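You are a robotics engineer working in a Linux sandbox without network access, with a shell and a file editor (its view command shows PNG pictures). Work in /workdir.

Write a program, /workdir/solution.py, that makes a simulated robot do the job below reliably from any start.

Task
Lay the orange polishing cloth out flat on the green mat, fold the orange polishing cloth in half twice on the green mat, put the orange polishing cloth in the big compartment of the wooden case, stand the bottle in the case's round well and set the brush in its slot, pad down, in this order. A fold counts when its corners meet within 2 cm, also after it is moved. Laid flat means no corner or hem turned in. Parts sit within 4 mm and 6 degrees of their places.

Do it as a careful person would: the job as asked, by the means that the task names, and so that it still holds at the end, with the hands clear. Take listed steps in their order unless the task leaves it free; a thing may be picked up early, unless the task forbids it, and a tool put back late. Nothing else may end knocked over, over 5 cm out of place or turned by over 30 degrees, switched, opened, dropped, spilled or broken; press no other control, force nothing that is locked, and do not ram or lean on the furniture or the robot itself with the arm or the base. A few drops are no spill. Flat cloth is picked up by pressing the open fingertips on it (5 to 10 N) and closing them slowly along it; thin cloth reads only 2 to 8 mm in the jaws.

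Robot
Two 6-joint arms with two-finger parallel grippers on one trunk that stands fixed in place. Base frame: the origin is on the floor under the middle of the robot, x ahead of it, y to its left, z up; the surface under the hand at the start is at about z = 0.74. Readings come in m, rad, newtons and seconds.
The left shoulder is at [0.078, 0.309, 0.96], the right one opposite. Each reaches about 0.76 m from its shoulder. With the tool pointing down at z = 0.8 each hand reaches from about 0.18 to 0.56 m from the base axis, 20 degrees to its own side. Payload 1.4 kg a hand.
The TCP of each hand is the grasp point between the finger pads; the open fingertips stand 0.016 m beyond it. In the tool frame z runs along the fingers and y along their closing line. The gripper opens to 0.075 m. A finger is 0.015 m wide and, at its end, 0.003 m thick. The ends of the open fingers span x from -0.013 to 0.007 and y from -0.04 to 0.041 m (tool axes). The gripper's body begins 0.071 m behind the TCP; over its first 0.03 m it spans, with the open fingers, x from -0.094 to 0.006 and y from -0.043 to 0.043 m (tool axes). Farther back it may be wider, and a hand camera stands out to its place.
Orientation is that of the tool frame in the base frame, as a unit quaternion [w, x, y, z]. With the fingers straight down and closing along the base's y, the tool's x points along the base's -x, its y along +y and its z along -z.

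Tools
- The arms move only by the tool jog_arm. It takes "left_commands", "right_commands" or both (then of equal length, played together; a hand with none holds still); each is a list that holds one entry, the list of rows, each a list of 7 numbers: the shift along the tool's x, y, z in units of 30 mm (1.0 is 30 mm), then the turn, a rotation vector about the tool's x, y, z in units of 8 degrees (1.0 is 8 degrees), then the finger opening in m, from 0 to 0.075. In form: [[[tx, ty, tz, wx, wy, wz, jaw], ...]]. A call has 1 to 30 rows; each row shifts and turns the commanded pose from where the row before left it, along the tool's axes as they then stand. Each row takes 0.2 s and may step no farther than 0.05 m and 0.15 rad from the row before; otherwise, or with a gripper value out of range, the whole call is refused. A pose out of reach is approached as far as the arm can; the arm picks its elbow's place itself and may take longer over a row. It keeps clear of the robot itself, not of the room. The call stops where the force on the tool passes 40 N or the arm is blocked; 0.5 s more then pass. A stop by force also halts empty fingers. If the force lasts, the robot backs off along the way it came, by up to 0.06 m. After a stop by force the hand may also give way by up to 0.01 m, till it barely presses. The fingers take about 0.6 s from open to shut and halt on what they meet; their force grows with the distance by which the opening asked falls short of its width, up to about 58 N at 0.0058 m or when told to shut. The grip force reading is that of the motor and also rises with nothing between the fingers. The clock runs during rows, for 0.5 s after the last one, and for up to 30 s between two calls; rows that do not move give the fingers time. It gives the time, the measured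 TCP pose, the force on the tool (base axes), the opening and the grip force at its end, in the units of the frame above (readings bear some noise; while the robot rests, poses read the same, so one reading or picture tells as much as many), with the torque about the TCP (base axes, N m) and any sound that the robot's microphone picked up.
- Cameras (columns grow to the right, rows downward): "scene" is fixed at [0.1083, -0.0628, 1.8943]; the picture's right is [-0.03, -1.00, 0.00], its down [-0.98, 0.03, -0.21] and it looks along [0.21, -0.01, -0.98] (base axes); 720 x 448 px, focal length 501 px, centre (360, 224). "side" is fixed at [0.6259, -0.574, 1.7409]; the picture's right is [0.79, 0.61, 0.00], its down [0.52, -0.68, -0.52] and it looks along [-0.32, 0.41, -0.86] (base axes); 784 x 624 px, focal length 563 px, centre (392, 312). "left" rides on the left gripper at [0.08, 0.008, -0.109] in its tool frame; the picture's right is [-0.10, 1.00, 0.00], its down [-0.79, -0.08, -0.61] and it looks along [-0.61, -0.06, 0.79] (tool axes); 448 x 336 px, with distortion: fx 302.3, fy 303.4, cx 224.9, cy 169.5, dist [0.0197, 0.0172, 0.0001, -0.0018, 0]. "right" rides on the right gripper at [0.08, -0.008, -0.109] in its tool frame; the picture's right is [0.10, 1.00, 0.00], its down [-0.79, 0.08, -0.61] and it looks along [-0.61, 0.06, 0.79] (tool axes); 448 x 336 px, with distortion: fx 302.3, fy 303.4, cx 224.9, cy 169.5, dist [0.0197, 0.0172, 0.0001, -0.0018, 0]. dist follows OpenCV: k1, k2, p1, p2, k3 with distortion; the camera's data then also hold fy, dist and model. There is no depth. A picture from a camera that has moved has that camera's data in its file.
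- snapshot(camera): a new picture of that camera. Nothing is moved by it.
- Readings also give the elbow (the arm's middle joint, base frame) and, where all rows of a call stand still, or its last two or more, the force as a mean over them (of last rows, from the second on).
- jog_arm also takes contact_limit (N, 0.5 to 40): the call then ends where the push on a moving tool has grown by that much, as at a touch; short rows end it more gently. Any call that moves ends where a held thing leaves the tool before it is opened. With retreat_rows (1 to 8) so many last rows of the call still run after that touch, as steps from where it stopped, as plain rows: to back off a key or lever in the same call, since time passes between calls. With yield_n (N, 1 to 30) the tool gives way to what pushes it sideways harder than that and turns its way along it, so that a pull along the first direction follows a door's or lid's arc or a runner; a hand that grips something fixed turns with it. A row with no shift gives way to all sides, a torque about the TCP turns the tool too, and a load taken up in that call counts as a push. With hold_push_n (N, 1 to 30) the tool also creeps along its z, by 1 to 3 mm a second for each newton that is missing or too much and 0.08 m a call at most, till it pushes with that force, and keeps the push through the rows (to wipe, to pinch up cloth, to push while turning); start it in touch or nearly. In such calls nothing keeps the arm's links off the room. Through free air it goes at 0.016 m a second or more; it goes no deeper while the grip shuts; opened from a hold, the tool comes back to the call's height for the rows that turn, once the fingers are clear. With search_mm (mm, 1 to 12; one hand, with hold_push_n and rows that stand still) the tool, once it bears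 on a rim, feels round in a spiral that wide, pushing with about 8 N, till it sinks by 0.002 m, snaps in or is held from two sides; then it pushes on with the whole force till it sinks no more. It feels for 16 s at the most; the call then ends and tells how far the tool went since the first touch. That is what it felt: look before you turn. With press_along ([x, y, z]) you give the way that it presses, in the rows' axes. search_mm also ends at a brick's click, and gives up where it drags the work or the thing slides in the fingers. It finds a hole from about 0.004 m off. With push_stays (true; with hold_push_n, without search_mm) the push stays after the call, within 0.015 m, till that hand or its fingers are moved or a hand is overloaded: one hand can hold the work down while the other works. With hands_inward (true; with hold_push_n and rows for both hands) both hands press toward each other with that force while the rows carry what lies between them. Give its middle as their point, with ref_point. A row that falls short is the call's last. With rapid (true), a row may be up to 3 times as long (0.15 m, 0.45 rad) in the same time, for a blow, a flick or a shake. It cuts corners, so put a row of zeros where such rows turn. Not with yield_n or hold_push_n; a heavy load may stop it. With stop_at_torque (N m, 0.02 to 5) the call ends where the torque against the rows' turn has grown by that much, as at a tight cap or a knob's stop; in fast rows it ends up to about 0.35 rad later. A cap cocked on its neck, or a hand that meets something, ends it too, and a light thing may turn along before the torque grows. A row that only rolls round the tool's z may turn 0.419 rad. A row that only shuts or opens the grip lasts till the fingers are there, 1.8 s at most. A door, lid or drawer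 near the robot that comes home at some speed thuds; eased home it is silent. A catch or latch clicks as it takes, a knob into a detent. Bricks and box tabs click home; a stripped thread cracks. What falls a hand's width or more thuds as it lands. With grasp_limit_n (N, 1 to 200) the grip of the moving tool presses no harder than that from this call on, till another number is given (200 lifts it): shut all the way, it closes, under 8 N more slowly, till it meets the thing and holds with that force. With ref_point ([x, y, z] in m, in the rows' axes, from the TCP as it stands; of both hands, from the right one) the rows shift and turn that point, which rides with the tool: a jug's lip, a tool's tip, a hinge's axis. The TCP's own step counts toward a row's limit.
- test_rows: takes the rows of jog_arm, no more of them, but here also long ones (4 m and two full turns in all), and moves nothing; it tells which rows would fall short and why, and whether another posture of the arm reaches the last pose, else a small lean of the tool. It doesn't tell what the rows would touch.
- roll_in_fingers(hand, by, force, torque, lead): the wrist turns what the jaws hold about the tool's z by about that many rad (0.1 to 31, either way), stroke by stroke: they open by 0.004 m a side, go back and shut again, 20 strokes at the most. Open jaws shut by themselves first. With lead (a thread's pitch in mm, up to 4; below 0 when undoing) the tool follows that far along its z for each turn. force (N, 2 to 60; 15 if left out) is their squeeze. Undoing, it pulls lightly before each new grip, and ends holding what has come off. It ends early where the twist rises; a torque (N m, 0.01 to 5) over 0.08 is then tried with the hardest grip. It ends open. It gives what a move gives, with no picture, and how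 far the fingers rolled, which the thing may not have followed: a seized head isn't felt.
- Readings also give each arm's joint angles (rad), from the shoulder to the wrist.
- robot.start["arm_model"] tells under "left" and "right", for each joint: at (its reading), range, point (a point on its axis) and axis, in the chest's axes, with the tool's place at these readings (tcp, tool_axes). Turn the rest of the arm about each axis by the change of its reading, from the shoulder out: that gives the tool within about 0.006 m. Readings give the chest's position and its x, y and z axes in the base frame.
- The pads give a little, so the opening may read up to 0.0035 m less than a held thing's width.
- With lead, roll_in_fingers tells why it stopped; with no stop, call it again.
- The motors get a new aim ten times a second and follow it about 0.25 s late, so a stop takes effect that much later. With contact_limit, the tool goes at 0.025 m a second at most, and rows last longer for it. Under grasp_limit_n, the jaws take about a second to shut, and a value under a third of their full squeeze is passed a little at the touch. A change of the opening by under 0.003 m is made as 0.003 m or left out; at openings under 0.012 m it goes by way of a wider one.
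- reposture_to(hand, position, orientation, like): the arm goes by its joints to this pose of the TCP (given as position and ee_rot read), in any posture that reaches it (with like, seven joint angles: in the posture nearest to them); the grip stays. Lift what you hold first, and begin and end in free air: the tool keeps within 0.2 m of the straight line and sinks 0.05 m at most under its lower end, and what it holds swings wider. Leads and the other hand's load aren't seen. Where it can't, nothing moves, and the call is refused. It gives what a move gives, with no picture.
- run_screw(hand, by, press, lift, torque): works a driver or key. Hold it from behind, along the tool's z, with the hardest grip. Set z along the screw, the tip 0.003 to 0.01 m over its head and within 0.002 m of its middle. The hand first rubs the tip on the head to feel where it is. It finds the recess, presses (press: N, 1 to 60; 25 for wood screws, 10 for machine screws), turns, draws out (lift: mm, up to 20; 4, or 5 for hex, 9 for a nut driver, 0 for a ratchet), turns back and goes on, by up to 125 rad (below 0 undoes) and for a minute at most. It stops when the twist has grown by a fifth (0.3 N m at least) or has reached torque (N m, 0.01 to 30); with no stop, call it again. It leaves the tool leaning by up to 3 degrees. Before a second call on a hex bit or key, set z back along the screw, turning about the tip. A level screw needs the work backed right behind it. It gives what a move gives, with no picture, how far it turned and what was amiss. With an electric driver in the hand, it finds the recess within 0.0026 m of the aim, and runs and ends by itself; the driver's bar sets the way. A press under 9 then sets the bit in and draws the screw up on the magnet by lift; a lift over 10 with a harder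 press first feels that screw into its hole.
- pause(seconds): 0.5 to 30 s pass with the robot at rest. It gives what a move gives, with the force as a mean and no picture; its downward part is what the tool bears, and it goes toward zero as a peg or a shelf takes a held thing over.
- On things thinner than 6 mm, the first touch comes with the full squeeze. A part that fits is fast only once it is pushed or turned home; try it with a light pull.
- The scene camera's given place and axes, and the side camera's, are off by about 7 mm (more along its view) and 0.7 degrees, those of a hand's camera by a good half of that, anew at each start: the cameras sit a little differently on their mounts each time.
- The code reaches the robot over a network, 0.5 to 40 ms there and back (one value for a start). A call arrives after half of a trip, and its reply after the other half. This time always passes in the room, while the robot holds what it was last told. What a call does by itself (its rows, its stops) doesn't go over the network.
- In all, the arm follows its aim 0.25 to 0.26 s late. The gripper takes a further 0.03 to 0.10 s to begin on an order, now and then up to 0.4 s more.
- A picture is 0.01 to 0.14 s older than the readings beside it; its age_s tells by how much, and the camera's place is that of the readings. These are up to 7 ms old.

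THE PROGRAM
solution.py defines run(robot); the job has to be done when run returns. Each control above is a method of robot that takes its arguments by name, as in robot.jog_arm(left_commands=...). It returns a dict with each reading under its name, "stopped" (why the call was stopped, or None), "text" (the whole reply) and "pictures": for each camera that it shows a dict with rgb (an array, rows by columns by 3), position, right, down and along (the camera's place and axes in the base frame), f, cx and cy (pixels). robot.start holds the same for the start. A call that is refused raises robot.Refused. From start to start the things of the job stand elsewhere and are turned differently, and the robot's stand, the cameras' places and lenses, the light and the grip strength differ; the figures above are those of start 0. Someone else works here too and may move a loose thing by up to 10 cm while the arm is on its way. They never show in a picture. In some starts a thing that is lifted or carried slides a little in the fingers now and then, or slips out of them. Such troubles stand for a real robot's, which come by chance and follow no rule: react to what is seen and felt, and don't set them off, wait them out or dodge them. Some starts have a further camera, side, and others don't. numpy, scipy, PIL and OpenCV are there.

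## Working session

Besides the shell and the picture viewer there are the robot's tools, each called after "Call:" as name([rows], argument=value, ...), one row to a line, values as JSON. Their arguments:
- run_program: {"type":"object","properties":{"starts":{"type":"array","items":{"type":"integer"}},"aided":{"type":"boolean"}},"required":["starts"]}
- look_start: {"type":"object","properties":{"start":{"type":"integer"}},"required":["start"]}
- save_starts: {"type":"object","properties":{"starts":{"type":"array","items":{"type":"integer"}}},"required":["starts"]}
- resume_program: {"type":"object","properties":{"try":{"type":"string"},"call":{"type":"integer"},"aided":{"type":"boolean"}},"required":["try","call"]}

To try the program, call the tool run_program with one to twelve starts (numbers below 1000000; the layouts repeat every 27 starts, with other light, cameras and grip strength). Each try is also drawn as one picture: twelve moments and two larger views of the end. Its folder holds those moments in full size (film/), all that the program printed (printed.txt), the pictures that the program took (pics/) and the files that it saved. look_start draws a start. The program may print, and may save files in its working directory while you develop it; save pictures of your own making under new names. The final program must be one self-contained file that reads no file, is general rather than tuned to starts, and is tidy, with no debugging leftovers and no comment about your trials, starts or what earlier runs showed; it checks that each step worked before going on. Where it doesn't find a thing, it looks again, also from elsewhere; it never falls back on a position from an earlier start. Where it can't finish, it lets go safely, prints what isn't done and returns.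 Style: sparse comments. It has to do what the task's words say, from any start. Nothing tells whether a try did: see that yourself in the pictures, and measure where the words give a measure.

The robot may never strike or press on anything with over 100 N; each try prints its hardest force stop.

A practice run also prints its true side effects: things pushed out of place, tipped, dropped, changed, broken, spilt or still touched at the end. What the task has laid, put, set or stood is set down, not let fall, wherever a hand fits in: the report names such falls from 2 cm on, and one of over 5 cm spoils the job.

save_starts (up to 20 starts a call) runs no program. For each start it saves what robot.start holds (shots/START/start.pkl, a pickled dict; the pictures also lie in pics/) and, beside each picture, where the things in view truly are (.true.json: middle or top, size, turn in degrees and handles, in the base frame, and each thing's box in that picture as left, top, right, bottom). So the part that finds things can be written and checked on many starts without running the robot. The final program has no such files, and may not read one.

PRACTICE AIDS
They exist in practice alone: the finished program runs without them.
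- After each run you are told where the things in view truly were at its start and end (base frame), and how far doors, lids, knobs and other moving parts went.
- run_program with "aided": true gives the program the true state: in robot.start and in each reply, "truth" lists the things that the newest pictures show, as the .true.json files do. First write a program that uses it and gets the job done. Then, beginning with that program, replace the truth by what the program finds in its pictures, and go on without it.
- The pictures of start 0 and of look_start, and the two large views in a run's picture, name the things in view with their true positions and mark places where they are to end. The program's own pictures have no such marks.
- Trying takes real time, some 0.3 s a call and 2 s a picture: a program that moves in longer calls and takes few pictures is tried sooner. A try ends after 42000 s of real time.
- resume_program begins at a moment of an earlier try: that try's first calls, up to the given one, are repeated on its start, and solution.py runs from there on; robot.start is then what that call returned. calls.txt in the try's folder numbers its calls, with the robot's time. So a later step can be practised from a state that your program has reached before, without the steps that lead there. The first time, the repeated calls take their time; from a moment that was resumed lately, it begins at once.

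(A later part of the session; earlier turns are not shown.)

```bash
cd /workdir && ls src tools && wc -l src/*.py && cat src/d_spread.py
```

```text
src:
a_core.py
b_hands.py
c_see.py
d_spread.py
dev.py
e_fold.py
exp1.py
exp10.py
exp11.py
exp12.py
exp13.py
exp14.py
exp15.py
exp16.py
exp17.py
exp18.py
exp19.py
exp2.py
exp20.py
exp21.py
exp22.py
exp23.py
exp24.py
exp25.py
exp26.py
exp27.py
exp28.py
exp29.py
exp3.py
exp30.py
exp31.py
exp32.py
exp33.py
exp34.py
exp35.py
exp36.py
exp37.py
exp38.py
exp4.py
exp40.py
exp41.py
exp42.py
exp43.py
exp44.py
exp45.py
exp46.py
exp47.py
exp48.py
exp49.py
exp5.py
exp50.py
exp51.py
exp52.py
exp53.py
exp54.py
exp55.py
exp56.py
exp57.py
exp58.py
exp59.py
exp6.py
exp60.py
exp61.py
exp62.py
exp63.py
exp64.py
exp65.py
exp66.py
exp7.py
exp70.py
exp71.py
exp72.py
exp73.py
exp74.py
exp75.py
exp76.py
exp77.py
exp78.py
exp79.py
exp8.py
exp80.py
exp81.py
exp82.py
exp83.py
exp84.py
exp9.py
exp_cal.py
f_things.py
full.py
g_stow.py
h_run.py
k.py
kin0.py
old_fold.py
x_book.py
x_flip.py
x_trial.py
x_util.py

tools:
both.sh
build.py
cal10.py
cal11.py
cal12.py
cal13.py
cal14.py
cal15.py
cal16.py
cal17.py
cal9.py
calfit.py
calfit2.py
calfit3.py
calfit4.py
caseortho.py
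cl.py
coarse.py
col.py
colfit.py
crop.py
down.txt
drawshape.py
dry.py
dry0.py
dry2.py
dry3.py
dry4.py
ed.py
edges.py
f1.py
f2.py
fittest.py
flat.txt
fp.py
jaws.py
k1.py
k2.py
kp.py
last.sh
lg.sh
lib.py
lying.py
mid.py
near.py
off.py
ortho.py
ov.py
over.py
overview.py
poses.py
raw.py
ridge.txt
seq.py
shapefit.py
side.py
square.txt
story.py
strip.txt
sum.sh
t1.py
t2.py
t3.py
t4.py
t5.py
t6.py
tile.py
tips.py
tips2.py
v.sh
zoom.py
zz.py
   650 src/a_core.py
   214 src/b_hands.py
   135 src/c_see.py
   335 src/d_spread.py
   107 src/dev.py
   274 src/e_fold.py
    47 src/exp1.py
    36 src/exp10.py
    16 src/exp11.py
    21 src/exp12.py
    22 src/exp13.py
     4 src/exp14.py
    15 src/exp15.py
    21 src/exp16.py
    29 src/exp17.py
    18 src/exp18.py
     5 src/exp19.py
    19 src/exp2.py
    19 src/exp20.py
    30 src/exp21.py
    27 src/exp22.py
    21 src/exp23.py
    21 src/exp24.py
    40 src/exp25.py
    46 src/exp26.py
    66 src/exp27.py
    49 src/exp28.py
    28 src/exp29.py
    60 src/exp3.py
    33 src/exp30.py
    57 src/exp31.py
    51 src/exp32.py
    11 src/exp33.py
    23 src/exp34.py
    34 src/exp35.py
    27 src/exp36.py
    47 src/exp37.py
    72 src/exp38.py
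    37 src/exp4.py
    16 src/exp40.py
    18 src/exp41.py
    30 src/exp42.py
    31 src/exp43.py
    10 src/exp44.py
    36 src/exp45.py
    21 src/exp46.py
    21 src/exp47.py
    20 src/exp48.py
     8 src/exp49.py
    25 src/exp5.py
    38 src/exp50.py
    19 src/exp51.py
    32 src/exp52.py
    12 src/exp53.py
    36 src/exp54.py
    10 src/exp55.py
    64 src/exp56.py
    13 src/exp57.py
    39 src/exp58.py
    25 src/exp59.py
    36 src/exp6.py
     9 src/exp60.py
    19 src/exp61.py
    29 src/exp62.py
    18 src/exp63.py
     5 src/exp64.py
    17 src/exp65.py
    22 src/exp66.py
    28 src/exp7.py
    58 src/exp70.py
    42 src/exp71.py
    10 src/exp72.py
    58 src/exp73.py
     6 src/exp74.py
    10 src/exp75.py
    34 src/exp76.py
    35 src/exp77.py
    22 src/exp78.py
    24 src/exp79.py
     5 src/exp8.py
    41 src/exp80.py
    34 src/exp81.py
    20 src/exp82.py
    12 src/exp83.py
    21 src/exp84.py
    50 src/exp9.py
    49 src/exp_cal.py
   191 src/f_things.py
     4 src/full.py
   237 src/g_stow.py
    33 src/h_run.py
    43 src/k.py
    45 src/kin0.py
   167 src/old_fold.py
    61 src/x_book.py
    50 src/x_flip.py
    31 src/x_trial.py
    54 src/x_util.py
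  4921 total


# ---------------------------------------------------------------- spreading the cloth

HEM = 0.008
ONE_LAYER = 0.0025


def survey(rig, arms=()):
    views = rig.overview() + [rig.look(arm) for arm in arms]
    shape = Shape(views, Grid(rig.mat.point(0, -0.1), 0.48, 0.0015), rig.obstacles)
    keep(rig, 'survey', views)  # DEV
    return shape


def search(rig):
    """Looks for the cloth with the fixed cameras, then with each hand; None if the left hand has fetched it."""
    spots = ((rig.right, (0, -0.3)), (rig.right, (-0.15, -0.1)), (rig.right, (0.15, -0.4)), (rig.left, (-0.15, 0.1)),
             (rig.left, (0.15, 0.2)), (rig.left, (0, 0.5)))
    shape = survey(rig)
    if shape.area < 0.003 and fetch(rig):
        return None
    for arm, spot in spots:
        if shape.area > 0.001:
            return shape
        xy = rig.mat.point(*spot)
        shape = Shape([inspect(rig, arm, at(xy), 0.25)], Grid(xy, 0.3, 0.0015), rig.obstacles)
        rig.park()
    raise Failed("the cloth is not to be seen")


def lane(rig):
    """Where across the mat both arms work best."""
    return np.clip(-rig.mat.centre[1], -0.035, 0.035)


def inside(xy, inward, closing, gap):
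    """The spot nearest to a corner at which both open fingertips stand on the cloth."""
    sides = [way(heading(inward) + turn) for turn in (-np.pi / 4, np.pi / 4)]
    return xy + sum(u * (HEM + 0.003 * abs(cross(u, closing)) + gap / 2 * abs(u @ closing)) for u in sides)


def closer(rig, arm, xy, inward, within=0.015):
    """The corner near `xy` as the hand's camera shows it, or None if there is no cloth there."""
    view = rig.look(arm)
    close = Shape([view], Grid(xy, 0.09, 0.0007), rig.obstacles)
    keep(rig, 'close', [view], xy=xy, corner=True)  # DEV
    if close.area < 0.001 or np.linalg.norm(close.ring - xy, axis=1).min() > 0.04:
        return None
    for c in close.corners:
        if norm(c.xy - xy) < within and c.known > 0.5 and c.blunt < 0.01:
            return c.xy, c.inward
    return close.ring[np.argmin(np.linalg.norm(close.ring - xy, axis=1))], inward


def take(rig, corners, gap=GAP, slack=0.7, single=False):
    """Each arm pinches its corner (xy, inward, turn), the ridge being turned from the corner's middle line."""
    depth = dict.fromkeys(corners, 0.0)

    def places(arms):
        found = {}
        for arm in arms:
            xy, inward, turn = corners[arm]
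            xy, ridge = xy + depth[arm] * inward, heading(inward) + turn
            R = pinch_tool(rig, arm, inside(xy, inward, way(ridge + np.pi / 2), gap), ridge, slack,
                           0.3 * (len(corners) - 1))
            if R is None:
                print('   no tool', arm.side, mm(xy - rig.mat.centre))  # DEV
                return None
            found[arm] = inside(xy, inward, R[:2, 1], gap), R
            arm.body = wrap(heading(inward) - facing(R))
        return found

    corners = dict(corners)
    for attempt in range(3):
        arms = [arm for arm in corners if not arm.holding]
        plan = places(arms)
        if plan is None or not hover(rig, {arm: ((xy + corners[arm][0]) / 2, R) for arm, (xy, R) in plan.items()}, gap):
            return False
        for arm in arms:
            seen = closer(rig, arm, *corners[arm][:2])
            if seen is None:
                print('   not there')  # DEV
                return False
            corners[arm] = (*seen, corners[arm][2])
        plan = places(arms)
        if plan is None:
            return False
        if pinch(rig, plan, gap) is None:
            return False
        for arm in arms: d = np.linalg.norm(_data[-1]['own'][:, :2] - corners[arm][0], axis=1); print('   take', arm.side, mm(corners[arm][0] - rig.mat.centre), 'c%d miss %d' % (d.argmin(), 1000 * d.min()), 'body %.1f tilt %.2f gap %d' % (arm.body, np.arccos(-plan[arm][1][2, 2]), gap * 1000), 'w %d' % (arm.width * 1e4))  # DEV
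        again = [arm for arm in arms if not arm.holding or single and attempt < 2 and arm.width > ONE_LAYER]
        if not again:
            return True
        gap = min(gap + 0.01 * any(not arm.holding for arm in again), 0.06)
        for arm in again:
            depth[arm] += 0.02 * bool(arm.holding)
        let_go(rig, again, gap)
    return False


def release(rig, arms):
    let_go(rig, arms)
    rig.park(*arms)


def put_down(rig):
    """Lowers whatever cloth the hands hold to the mat before they let go."""
    arms = [arm for arm in rig.arms if arm.holding]
    if arms:
        middle = np.mean([tip(arm)[:2] for arm in arms], 0)
        shift = rig.mat.point(*np.clip(rig.mat.local(middle), (-0.08, -0.3), (0.1, 0.08))) - middle
        carry(rig, {arm: [[*(tip(arm)[:2] + shift), height, facing(arm.aim[1])] for height in (tip(arm)[2], 0.015)]
                    for arm in arms})
    release(rig, rig.arms)


def trail(rig, arm, length):
    """Lets the cloth hang from one hand and draws it out on the table, its tail towards the other arm."""
    mat, s = rig.mat, arm.sign
    start = mat.point(-0.09, -0.12 * s + (s < 0) * 0.03)
    start[1] = np.clip(start[1], -0.18, 0.06)
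    along = unit([np.interp(mat.centre[0], (0.5, 0.575), (0.42, 0.42 if s > 0 else 0.1)), 0.9 * s])
    yaw = heading(-along) - arm.body
    carry(rig, {arm: [[*(tip(arm)[:2] + start) / 2, 0.28, yaw], [*start, 0.35, yaw]]}, rest=2)
    carry(rig, {arm: [[*(start + along * 0.12), length - 0.04, yaw],
                      [*(start + along * (length + 0.07)), 0.035 + 0.015 * s, yaw]]}, speed=0.15, least=0.45, skew=0.6)


def sweep(rig, span, path, inward, **options):
    """Takes both hands abreast through waypoints (x on the mat, height)."""
    paths = {arm: [[*rig.mat.point(x, lane(rig) + arm.sign * span / 2), height, -arm.sign * inward - arm.body]
                   for x, height in path] for arm in rig.arms}

    def room(leaning):
        return min(apart({arm: reach(rig, arm, w[:2], w[2], w[3], *leaning) for arm, w in zip(paths, stop)})
                   for stop in zip(*paths.values()))

    leanings = (0.4, 0), (0.45, 0.4), (0.5, 0.8), (0.7, 0.4), (0.8, 0.8)
    least, skew = next((leaning for leaning in leanings if room(leaning) > 0.025), None) or max(leanings, key=room)
    carry(rig, paths, least=least, skew=skew, **options)


def between(rig):
    return norm((tip(rig.left) - tip(rig.right))[:2])


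def hang(rig, span, x, inward):
    sweep(rig, min(between(rig), span), [(0.0, 0.22)], inward)
    sweep(rig, span, [(x, 0.225)], inward, rest=2)
    say(rig, '  hang %.3f of %.3f' % (between(rig), span))  # DEV


def lay_away(rig, inward):
    """Draws the cloth down on the mat away from the robot, which brings its lowest corners to the front."""
    span = between(rig) + 0.012
    hang(rig, span, -0.14, inward)
    sweep(rig, span, [(-0.05, 0.165), (0.085, 0.015)], inward, speed=0.15)


def lay_flat(rig):
    """Draws the cloth towards the robot till its near hem hangs over the table's edge, where it falls open."""
    span, inward = min(between(rig) + 0.02, 0.238), np.pi / 4
    hang(rig, span, 0.12, inward)
    sweep(rig, span, [(0.02, 0.165), (-0.08, 0.08)], inward, speed=0.15)
    sweep(rig, span, [(-0.12, 0.05), (rig.edge, 0.04), (rig.edge - 0.01, 0.015)], inward, speed=0.15)
    shape = survey(rig, rig.arms)
    lying = np.where(shape.mask, rig.mat.local(shape.grid.xy)[..., 0] - rig.edge, 0).max(0)
    say(rig, '  lying %d' % (1e3 * np.median(lying[lying > 0]) if lying.any() else 0))  # DEV
    if (lying > 0.66 * SIDE).sum() <= (lying > 0).sum() / 2:
        lay_away(rig, inward)
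    release(rig, rig.arms)


def draw_up(rig, shape):
    """Drags the cloth by its far corners from the table's edge to the middle of the mat."""
    corners = shape.box()[0]
    half = np.array([SIDE, min(norm(corners[1, 1] - corners[1, -1]) + 0.008, SIDE)]) / 2
    if half[1] > 0.08:
        drag_corners(rig, corners, half, (1, 1), (1, -1))
    return survey(rig)


def corner_goal(rig, half, key):
    centre = np.interp(norm(rig.mat.centre - rig.left.base), (0.58, 0.62), (-0.007, -0.016)), lane(rig)
    return rig.mat.point(*(centre + (half + 0.002) * np.array(key)))


def drag_corners(rig, corners, half, *keys):
    stroke(rig, {arm: (corners[key] - 0.014 * np.array(key), corner_goal(rig, half, key) - 0.014 * np.array(key))
                 for arm, key in zip(rig.arms, keys)})


def first_hold(rig, shape, tried):
    for c, arm in product(shape.corners, (rig.right, rig.left)):
        fresh = all(norm(c.xy - xy) > 0.015 for xy in tried)
        if fresh and c.known > 0.5 and pinch_tool(rig, arm, c.xy + 0.03 * c.inward, heading(c.inward)) is not None:
            tried.append(c.xy)
            return take(rig, {arm: (c.xy, c.inward, 0)}, 0.042)
    tried.clear()
    return False


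def take_top(rig, arms, xy, floor=0.0):
    """Pinches the cloth away from its rim, where the upper layer comes up alone."""
    for arm in arms:
        pose = reach(rig, arm, xy, floor, arm.bearing(xy), 0.1)
        if arm.margin(pose) > 0.05 and pose[1][2, 2] < -0.7:
            arm.body = 0.0
            rig.swing({arm: reach(rig, arm, xy, 0.09, arm.bearing(xy), np.arccos(-pose[1][2, 2]))}, jaw=0.04)
            return pinch(rig, {arm: (xy, pose[1])}, 0.04, 5.0, floor + 0.003, 0.02)
    return False


def take_tail(rig, holder):
    """The free hand takes the corner that is farthest from the other one's hold."""
    length = 0.27
    for _ in range(3):
        trail(rig, holder, length)
        shape, grip = survey(rig), tip(holder)[:2]
        must(shape.area > 0.001, "the cloth is hidden")
        far = np.linalg.norm(shape.ring - grip, axis=1)
        say(rig, 'trail %s far %.3f' % (holder.side, far.max()))  # DEV
        if far.max() < 0.17:
            break
        tails = [(c.xy, c.inward) for c in shape.corners if norm(c.xy - grip) > far.max() - 0.03]
        xy, inward = tails[0] if tails else (shape.ring[np.argmax(far)], shape.inward[np.argmax(far)])
        if take(rig, {rig.other(holder): (xy, inward, 0)}, 0.04):
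            return True
        release(rig, [rig.other(holder)])
        length = np.clip(far.max() - 0.015, 0.19, 0.3)
    return False


def open_out(rig, holder):
    """The holder changes over to a corner next to the other hand's; the cloth is then laid down by these two."""
    lay_away(rig, np.pi / 2)
    holder, free = rig.other(holder), holder
    let_go(rig, [free])
    peer(rig, free, rig.mat.point(0, lane(rig)))
    shape, grip = survey(rig, [free]), tip(holder)[:2]
    say(rig, 'folded')  # DEV
    print('   corners', [(mm(c.xy - rig.mat.centre), mm(norm(c.xy - grip)), round(float(c.cost), 1), round(float(max(u @ unit(grip - c.xy) for u in c.sides)), 2), 'T' if np.linalg.norm(own(rig)[:, :2] - c.xy, axis=1).min() < 0.01 else '') for c in shape.corners[:3]])  # DEV
    c = next((c for c in shape.corners if 0.14 < norm(c.xy - grip) < 0.26 and c.xy[0] < grip[0] - 0.07), None)
    if c and take(rig, {free: (c.xy, c.inward, np.pi / 4 * np.sign(cross(c.inward, grip - c.xy)))}, single=True):
        lay_flat(rig)


def peer(rig, arm, xy):
    """Turns the hand's camera on this place from the arm's own side, clear of the other hand."""
    for tilt in (0.0, 0.15, 0.3, 0.45):
        R = tool(arm.bearing(xy) - 0.5 * arm.sign, tilt)
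        pose = at(xy) - R @ (arm.lens + 0.33 * unit([-0.6, 0, 0.8])), R
        if arm.margin(pose) > 0.05 and clear(rig, pose) and apart({arm: pose, rig.other(arm): rig.other(arm).aim}) > 0.04:
            return rig.swing({arm: pose})
    return rig.park(arm)


def stretch(rig, shape):
    """Drags the corners, two opposite ones at a time, to where those of the flat cloth belong."""
    done, misfits = None, []
    for _ in range(4):
        misfits.append(shape.misfit(FLAT)[2])
        corners, _ = shape.box()
        moves = {key: corner_goal(rig, SIDE / 2, key) - xy for key, xy in corners.items()}
        say(rig, '  stretch misfit %d moves %d' % (1000 * shape.misfit(FLAT, 0.004)[2], 1000 * max(map(norm, moves.values()))))  # DEV
        if done and is_flat(rig, shape) or len(misfits) > 2 and misfits[-1] > 0.6 * misfits[-3]:
            break
        done = -done if done else max((1, -1), key=lambda k: moves[-k, 1] @ [-k, 1] + moves[k, -1] @ [k, -1])
        drag_corners(rig, corners, SIDE / 2, (-done, 1), (done, -1))
        shape = survey(rig)
        must(shape.area > 0.5 * SIDE ** 2, "the cloth has been rumpled")
    return shape


def is_flat(rig, shape):
    centre, yaw, misfit = shape.misfit(FLAT, rig.curl)
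    return (misfit < 0.0065 and abs(yaw - rig.mat.yaw) < 0.12 and abs(rig.mat.local(centre)[1] - lane(rig)) < 0.02
            and (np.abs(rig.mat.local(shape.ring)) < MAT_HALF).all())


def relay(rig, shape, turn_over=False):
    """Takes a half spread cloth by its near edge and lays it anew."""
    corners, _ = shape.box()
    ahead = heading(corners[-1, 1] - corners[-1, -1]) - np.pi / 2
    say(rig, 'relay %d' % turn_over)  # DEV
    taken = take(rig, {arm: (corners[-1, arm.sign], way(ahead - arm.sign * np.pi / 4), -arm.sign * np.pi / 4)
                       for arm in rig.arms}, slack=0.6)
    if taken and turn_over:
        lay_away(rig, np.pi / 4)
        release(rig, rig.arms)
    elif taken:
        lay_flat(rig)
    return taken


def spread(rig, layered):
    """Works the cloth open till it lies flat. If it keeps tucking a corner under, it is turned over."""
    tried, relays, trails = [], 0, 0
    for _ in range(60):
        try:
            holder = next((arm for arm in rig.arms if arm.holding), None)
            if holder and trails < 3:
                release(rig, [rig.other(holder)])
                relays, trails = 0, trails + 1
                layered = not take_tail(rig, holder)
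                if not layered:
                    open_out(rig, holder)
                    continue
            put_down(rig)
            trails, shape = 0, search(rig)
            if shape is None:
                continue
            local = rig.mat.local(shape.ring)
            hung = local[:, 0].min() < rig.edge + 0.008 and np.abs(local[:, 1]).max() < 0.25
            if hung:
                say(rig, 'over1')  # DEV
                shape = draw_up(rig, shape)
                must(shape.area > 0.001, "the cloth is hidden")
            say(rig, 'free area %.2f stray %d' % (shape.area / SIDE ** 2, 1000 * shape.box()[1]))  # DEV
            if shape.area > 0.9 * SIDE ** 2 and shape.box()[1] < 0.02:
                shape = stretch(rig, shape)
            if is_flat(rig, shape):
                return shape
            if hung and shape.misfit(FLAT, 0.02)[2] < 0.0065:
                rig.curl, relays = min(rig.curl + 0.0015, 0.012), 0
                relay(rig, shape, turn_over=True)
            elif shape.area > 0.6 * SIDE ** 2 and relays < 2 + 2 * (shape.area > 0.92 * SIDE ** 2):
                relays += 1 if relay(rig, shape, hung and relays == 2) else 2
            elif not (layered and take_top(rig, rig.arms[::-1], shape.deepest())):
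                release(rig, rig.arms)
                layered = not first_hold(rig, survey(rig) if layered else shape, tried)
        except Setback as setback:
            print("Trying again:", setback)
    raise Failed("the cloth would not lie flat")
```

```bash
cd /workdir && cat src/b_hands.py
```

```text
# ---------------------------------------------------------------- fingertips on the table

POINT = np.array([0.005, 0, TIP])
HULL = np.array([[0.115, 0.03, -0.085], [0.115, -0.03, -0.085], [-0.094, 0.043, -0.071],
                 [-0.094, -0.043, -0.071], [0.006, 0.043, -0.071], [0.006, -0.043, -0.071]])
BALLS = np.array([[-0.01, 0, -0.035, 0.028], [-0.045, 0, -0.1, 0.055], [-0.045, 0, -0.165, 0.067],
                  [-0.05, 0, -0.23, 0.065], [0.085, 0, -0.11, 0.035]])
ROLL = 1.8
GAP = 0.046
LIGHT = 0.3


def tipped(xy, height, R):
    """The pose that puts the fingertips at this place."""
    return at(xy, height) - R @ POINT, R


def tip(arm):
    p, R = arm.pose
    return p + R @ POINT - at([0, 0])


def facing(R):
    """The yaw of an orientation, whatever its lean."""
    axis = np.cross(R[:, 2], -UP)
    upright = rot(unit(axis) * np.arctan2(norm(axis), -R[2, 2])) @ R
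    return heading(-upright[:, 0])


def clearance(rig, pose):
    """How far the gripper's body and camera keep off the table, the things on it and the trunk."""
    p, R = pose
    hull = p + HULL @ R.T - at([0, 0])
    gaps = hull[:, 2]
    for centre, half, top in rig.obstacles:
        gaps = np.minimum(gaps, np.maximum((np.abs(hull[:, :2] - centre) - half).max(1) - 0.012, hull[:, 2] - top))
    wrist, lens = p + R @ WRIST, p + R @ BALLS[4, :3]
    return np.array([gaps.min() - 0.008, max(wrist[0] - 0.22, wrist[2] - 1.03),
                     max(lens[0] - 0.2, lens[2] - 0.93, abs(lens[1]) - 0.38)])


def clear(rig, pose):
    return clearance(rig, pose).min() > 0


def apart(poses):
    """The gap between the two hands."""
    sets = []
    for arm, (p, R) in poses.items():
        pivots = arm.chain(arm.joints((p, R))[0])[1]
        sets.append((np.vstack([p + BALLS[:, :3] @ R.T, pivots[3], (pivots[2] + pivots[3]) / 2]),
                     np.r_[BALLS[:, 3], 0.053, 0.045]))
    (a, ra), (b, rb) = sets
    return (np.linalg.norm(a[:, None] - b, axis=2) - ra[:, None] - rb).min()


def rollable(arm, xy, yaw):
    return arm.bearing(xy) + np.clip(wrap(yaw - arm.bearing(xy)), -ROLL, ROLL)


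def reach(rig, arm, xy, height, yaw, least=0.0, skew=0.0):
    """Fingertips at this place, leaning by `least` or as much more as is needed; `skew` keeps the wrist to its side."""
    out = arm.bearing(xy) - arm.sign * skew
    axis = np.array([np.sin(out), -np.cos(out), 0])
    upright, best = tool(rollable(arm, xy, yaw)), None
    for tilt in np.r_[np.arange(least, 1.45, 0.04), np.arange(least - 0.04, -0.6, -0.04)]:
        pose = tipped(xy, height, rot(tilt * axis) @ upright)
        margin = arm.margin(pose) if clear(rig, pose) else -9
        if margin > 0.12:
            return pose
        if best is None or margin > best[0]:
            best = margin, pose
    return best[1]


def nearest(rig, arm, xy, height, R, beside=None):
    """Fingertips at this place, the tool turned from R no more than joints, trunk and the other hand's pose demand."""
    ideal = tipped(xy, height, R)
    shift, turned = arm.nominal(ideal)[0] - ideal[0], arm.nominal(ideal)[1]

    def misses(change):
        pose = tipped(xy, height, rot(change) @ R)
        room = apart({arm: pose, rig.other(arm): beside}) - 0.03 if beside else 0
        slack = arm.joints((pose[0] + shift, rot(change) @ turned))[1] - 0.12
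        return np.r_[change * [1, 1, 1.5], 15 * np.minimum(np.r_[slack, 6 * clearance(rig, pose), 6 * room], 0)]

    return tipped(xy, height, rot(least_squares(misses, np.zeros(3), xtol=1e-3).x) @ R)


def carry(rig, paths, speed=0.2, least=0.3, skew=0.0, **options):
    """Takes fingertips through waypoints (x, y, height, yaw); `least` and `skew` hold for both hands, or come in pairs."""
    least, skew = (dict(zip(rig.arms, np.broadcast_to(value, 2))) for value in (least, skew))
    last = {arm: np.r_[arm.aim[0] + arm.aim[1] @ POINT - at([0, 0]), facing(arm.aim[1])] for arm in paths}
    tilt = {arm: np.arccos(min(1, -arm.aim[1][2, 2])) for arm in paths}
    goals = {arm: [] for arm in paths}
    for i in range(max(len(path) for path in paths.values())):
        ends = {arm: np.array(path[min(i, len(path) - 1)], float) for arm, path in paths.items()}
        for arm in paths:
            for w in (last[arm], ends[arm]):
                w[3] = rollable(arm, w, w[3])
        count = max(max(norm(ends[a][:3] - last[a][:3]) / (0.2 * speed), abs(ends[a][3] - last[a][3]) / 0.11)
                    for a in paths)
        count = max(1, int(np.ceil(count)))
        for arm, k in product(paths, range(count)):
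            w = last[arm] + (ends[arm] - last[arm]) * (k + 1) / count
            tilt[arm] += np.clip(least[arm] - tilt[arm], -0.07, 0.07)
            goals[arm].append(reach(rig, arm, w[:2], w[2], w[3], tilt[arm], skew[arm]))
        last = ends
    return rig.move(goals, speed=0.21, **options)


def pinch_tool(rig, arm, xy, ridge, slack=0.7, least=0.0, beside=None, flips=(0, np.pi)):
    """An orientation that sets both fingertips down, about `ridge` running between them, or None."""
    out, other = arm.bearing(xy), rig.other(arm)
    options = product(flips, np.linspace(-slack, slack, 2 * int(slack / 0.1) + 1), np.arange(least, 0.66, 0.05))
    options = sorted(options, key=lambda o: 2 * abs(o[1]) + 1.2 * o[2] + 0.3 * abs(wrap(ridge + o[0] + o[1] - out)))
    for (margin, room), (flip, turn, tilt) in product(((0.1, 0.04), (0.1, 0.015), (0.04, 0.015)), options):
        yaw = ridge + flip + turn
        if abs(wrap(yaw - out)) < ROLL + 0.15 * (len(flips) == 1):
            R = tool(yaw, tilt * np.sign(np.cos(yaw - out)))
            low = tipped(xy, 0, R)
            if (arm.margin(low) > margin and arm.margin(tipped(xy, 0.03, R)) > margin - 0.02 and clear(rig, low)
                    and apart({arm: low, other: beside or other.aim}) > room):
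                return R
    return None


def hover(rig, places, gap, height=0.07):
    """Holds each hand over its place so that its camera has the place in sight."""
    poses = {}
    for arm, (xy, R) in places.items():
        sight = R @ unit([-0.36, 0, 1])
        p = at(xy) - R @ arm.lens
        poses[arm] = p + sight * (TABLE + height - (p + R @ POINT)[2]) / sight[2], R
        if arm.margin(poses[arm]) < 0.02 or not clear(rig, poses[arm]):
            poses[arm] = reach(rig, arm, xy, height, facing(R), np.arccos(min(1, -R[2, 2])))
    return rig.swing(poses, jaw=gap)


def pinch(rig, places, gap=GAP, push=6.0, floor=0.0, ease=0.0):
    """Each arm presses its open fingertips on the cloth at its (xy, orientation) and shuts them.
    At the opening `ease` they stop pressing: the ridge then stands, and stays in their middle."""
    def bear(steps):
        rig.send({arm: [(arm.pressing(tipped(xy, floor, R), force), jaw) for force, jaw in steps]
                  for arm, (xy, R) in places.items()})

    down = {arm: [tipped(xy, floor + h, R) for h in (0.03, 0.008)] for arm, (xy, R) in places.items()}
    if not rig.move(down, speed=0.12, jaw=gap):
        return None
    bear([(force, gap) for force in np.linspace(0, push, 4)])
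    if ease:
        bear([(push, jaw) for jaw in np.linspace(gap, ease, int((gap - ease) / 0.005) + 1)[1:]] + [(LIGHT, ease)] * 3)
        bear([(LIGHT, jaw) for jaw in np.linspace(ease, 0, 5)[1:]])
    else:
        rig.grip(list(places), 0, 4)
    rig.move({arm: tipped(xy, floor + 0.015, R) for arm, (xy, R) in places.items()}, speed=0.1)
    return all([clasps(arm) for arm in places])


def clasps(arm):
    """Whether there is cloth in the shut jaws; if so, each move from now on watches that it stays."""
    arm.holding = 0.0007 if arm.width > 0.0007 else 0.0
    return bool(arm.holding)


def unclasp(rig, arms, gap):
    for arm in arms:
        arm.holding = 0.0
    rig.grip(arms, gap, 2)


def back_off(rig, arms):
    """Draws each hand back along its fingers and up."""
    poses = {arm: arm.aim for arm in arms if tip(arm)[2] < 0.13}
    if poses:
        rig.swing({arm: (p - 0.04 * R[:, 2] + UP * max(0.01, 0.06 - tip(arm)[2]), R) for arm, (p, R) in poses.items()})


def let_go(rig, arms, gap=0.025):
    unclasp(rig, arms, gap)
    back_off(rig, arms)


def iron(rig, places, gap=GAP + 0.004, shift=(0, 0), push=2.5):
    """Undoes a pinch: the fingertips bear lightly on the cloth and spread it as they open."""
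    rig.move({arm: tipped(xy, 0.006, R) for arm, (xy, R) in places.items()}, speed=0.1)
    for arm in places:
        arm.holding = 0.0
    rig.send({arm: [(arm.pressing(tipped(xy + t * np.array(shift), 0, R), push), t * gap)
                    for t in (0, 0, 0.25, 0.5, 0.75, 1, 1)] for arm, (xy, R) in places.items()})
    rig.move({arm: [tipped(xy + shift, h, R) for h in (0.01, 0.04)] for arm, (xy, R) in places.items()}, speed=0.12)


def stroke(rig, strokes):
    """Each arm sets its shut fingertips on the cloth and drags it along its (from, to)."""
    def along(arm, share, height):
        start, end = strokes[arm]
        return nearest(rig, arm, start + (end - start) * share, height, tools[arm])

    tools = {}
    for arm, (start, end) in strokes.items():
        far = max(start, end, key=lambda xy: norm(xy - arm.base))
        yaw = arm.bearing(far) - 1.5 * arm.sign * (norm(far - arm.base) > 0.57)
        tools[arm] = reach(rig, arm, far, 0.01, yaw, 0.3)[1]
    must(rig.swing({arm: reach(rig, arm, strokes[arm][0], 0.06, facing(R), np.arccos(-R[2, 2]))
                    for arm, R in tools.items()}, jaw=0))
    must(rig.move({arm: [along(arm, 0, height) for height in (0.03, 0.006)] for arm in tools}, speed=0.12))
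    count = 1 + int(max(norm(end - start) for start, end in strokes.values()) / 0.01)
    shares = np.r_[0, 0, np.arange(1, count + 1) / count, 1]
    must(rig.send({arm: [(arm.pressing(along(arm, t, 0), 3.0), 0) for t in shares] for arm in tools}))
    rig.move({arm: [along(arm, 1, height) for height in (0.01, 0.03)] for arm in tools}, speed=0.12)
    rig.park()
```

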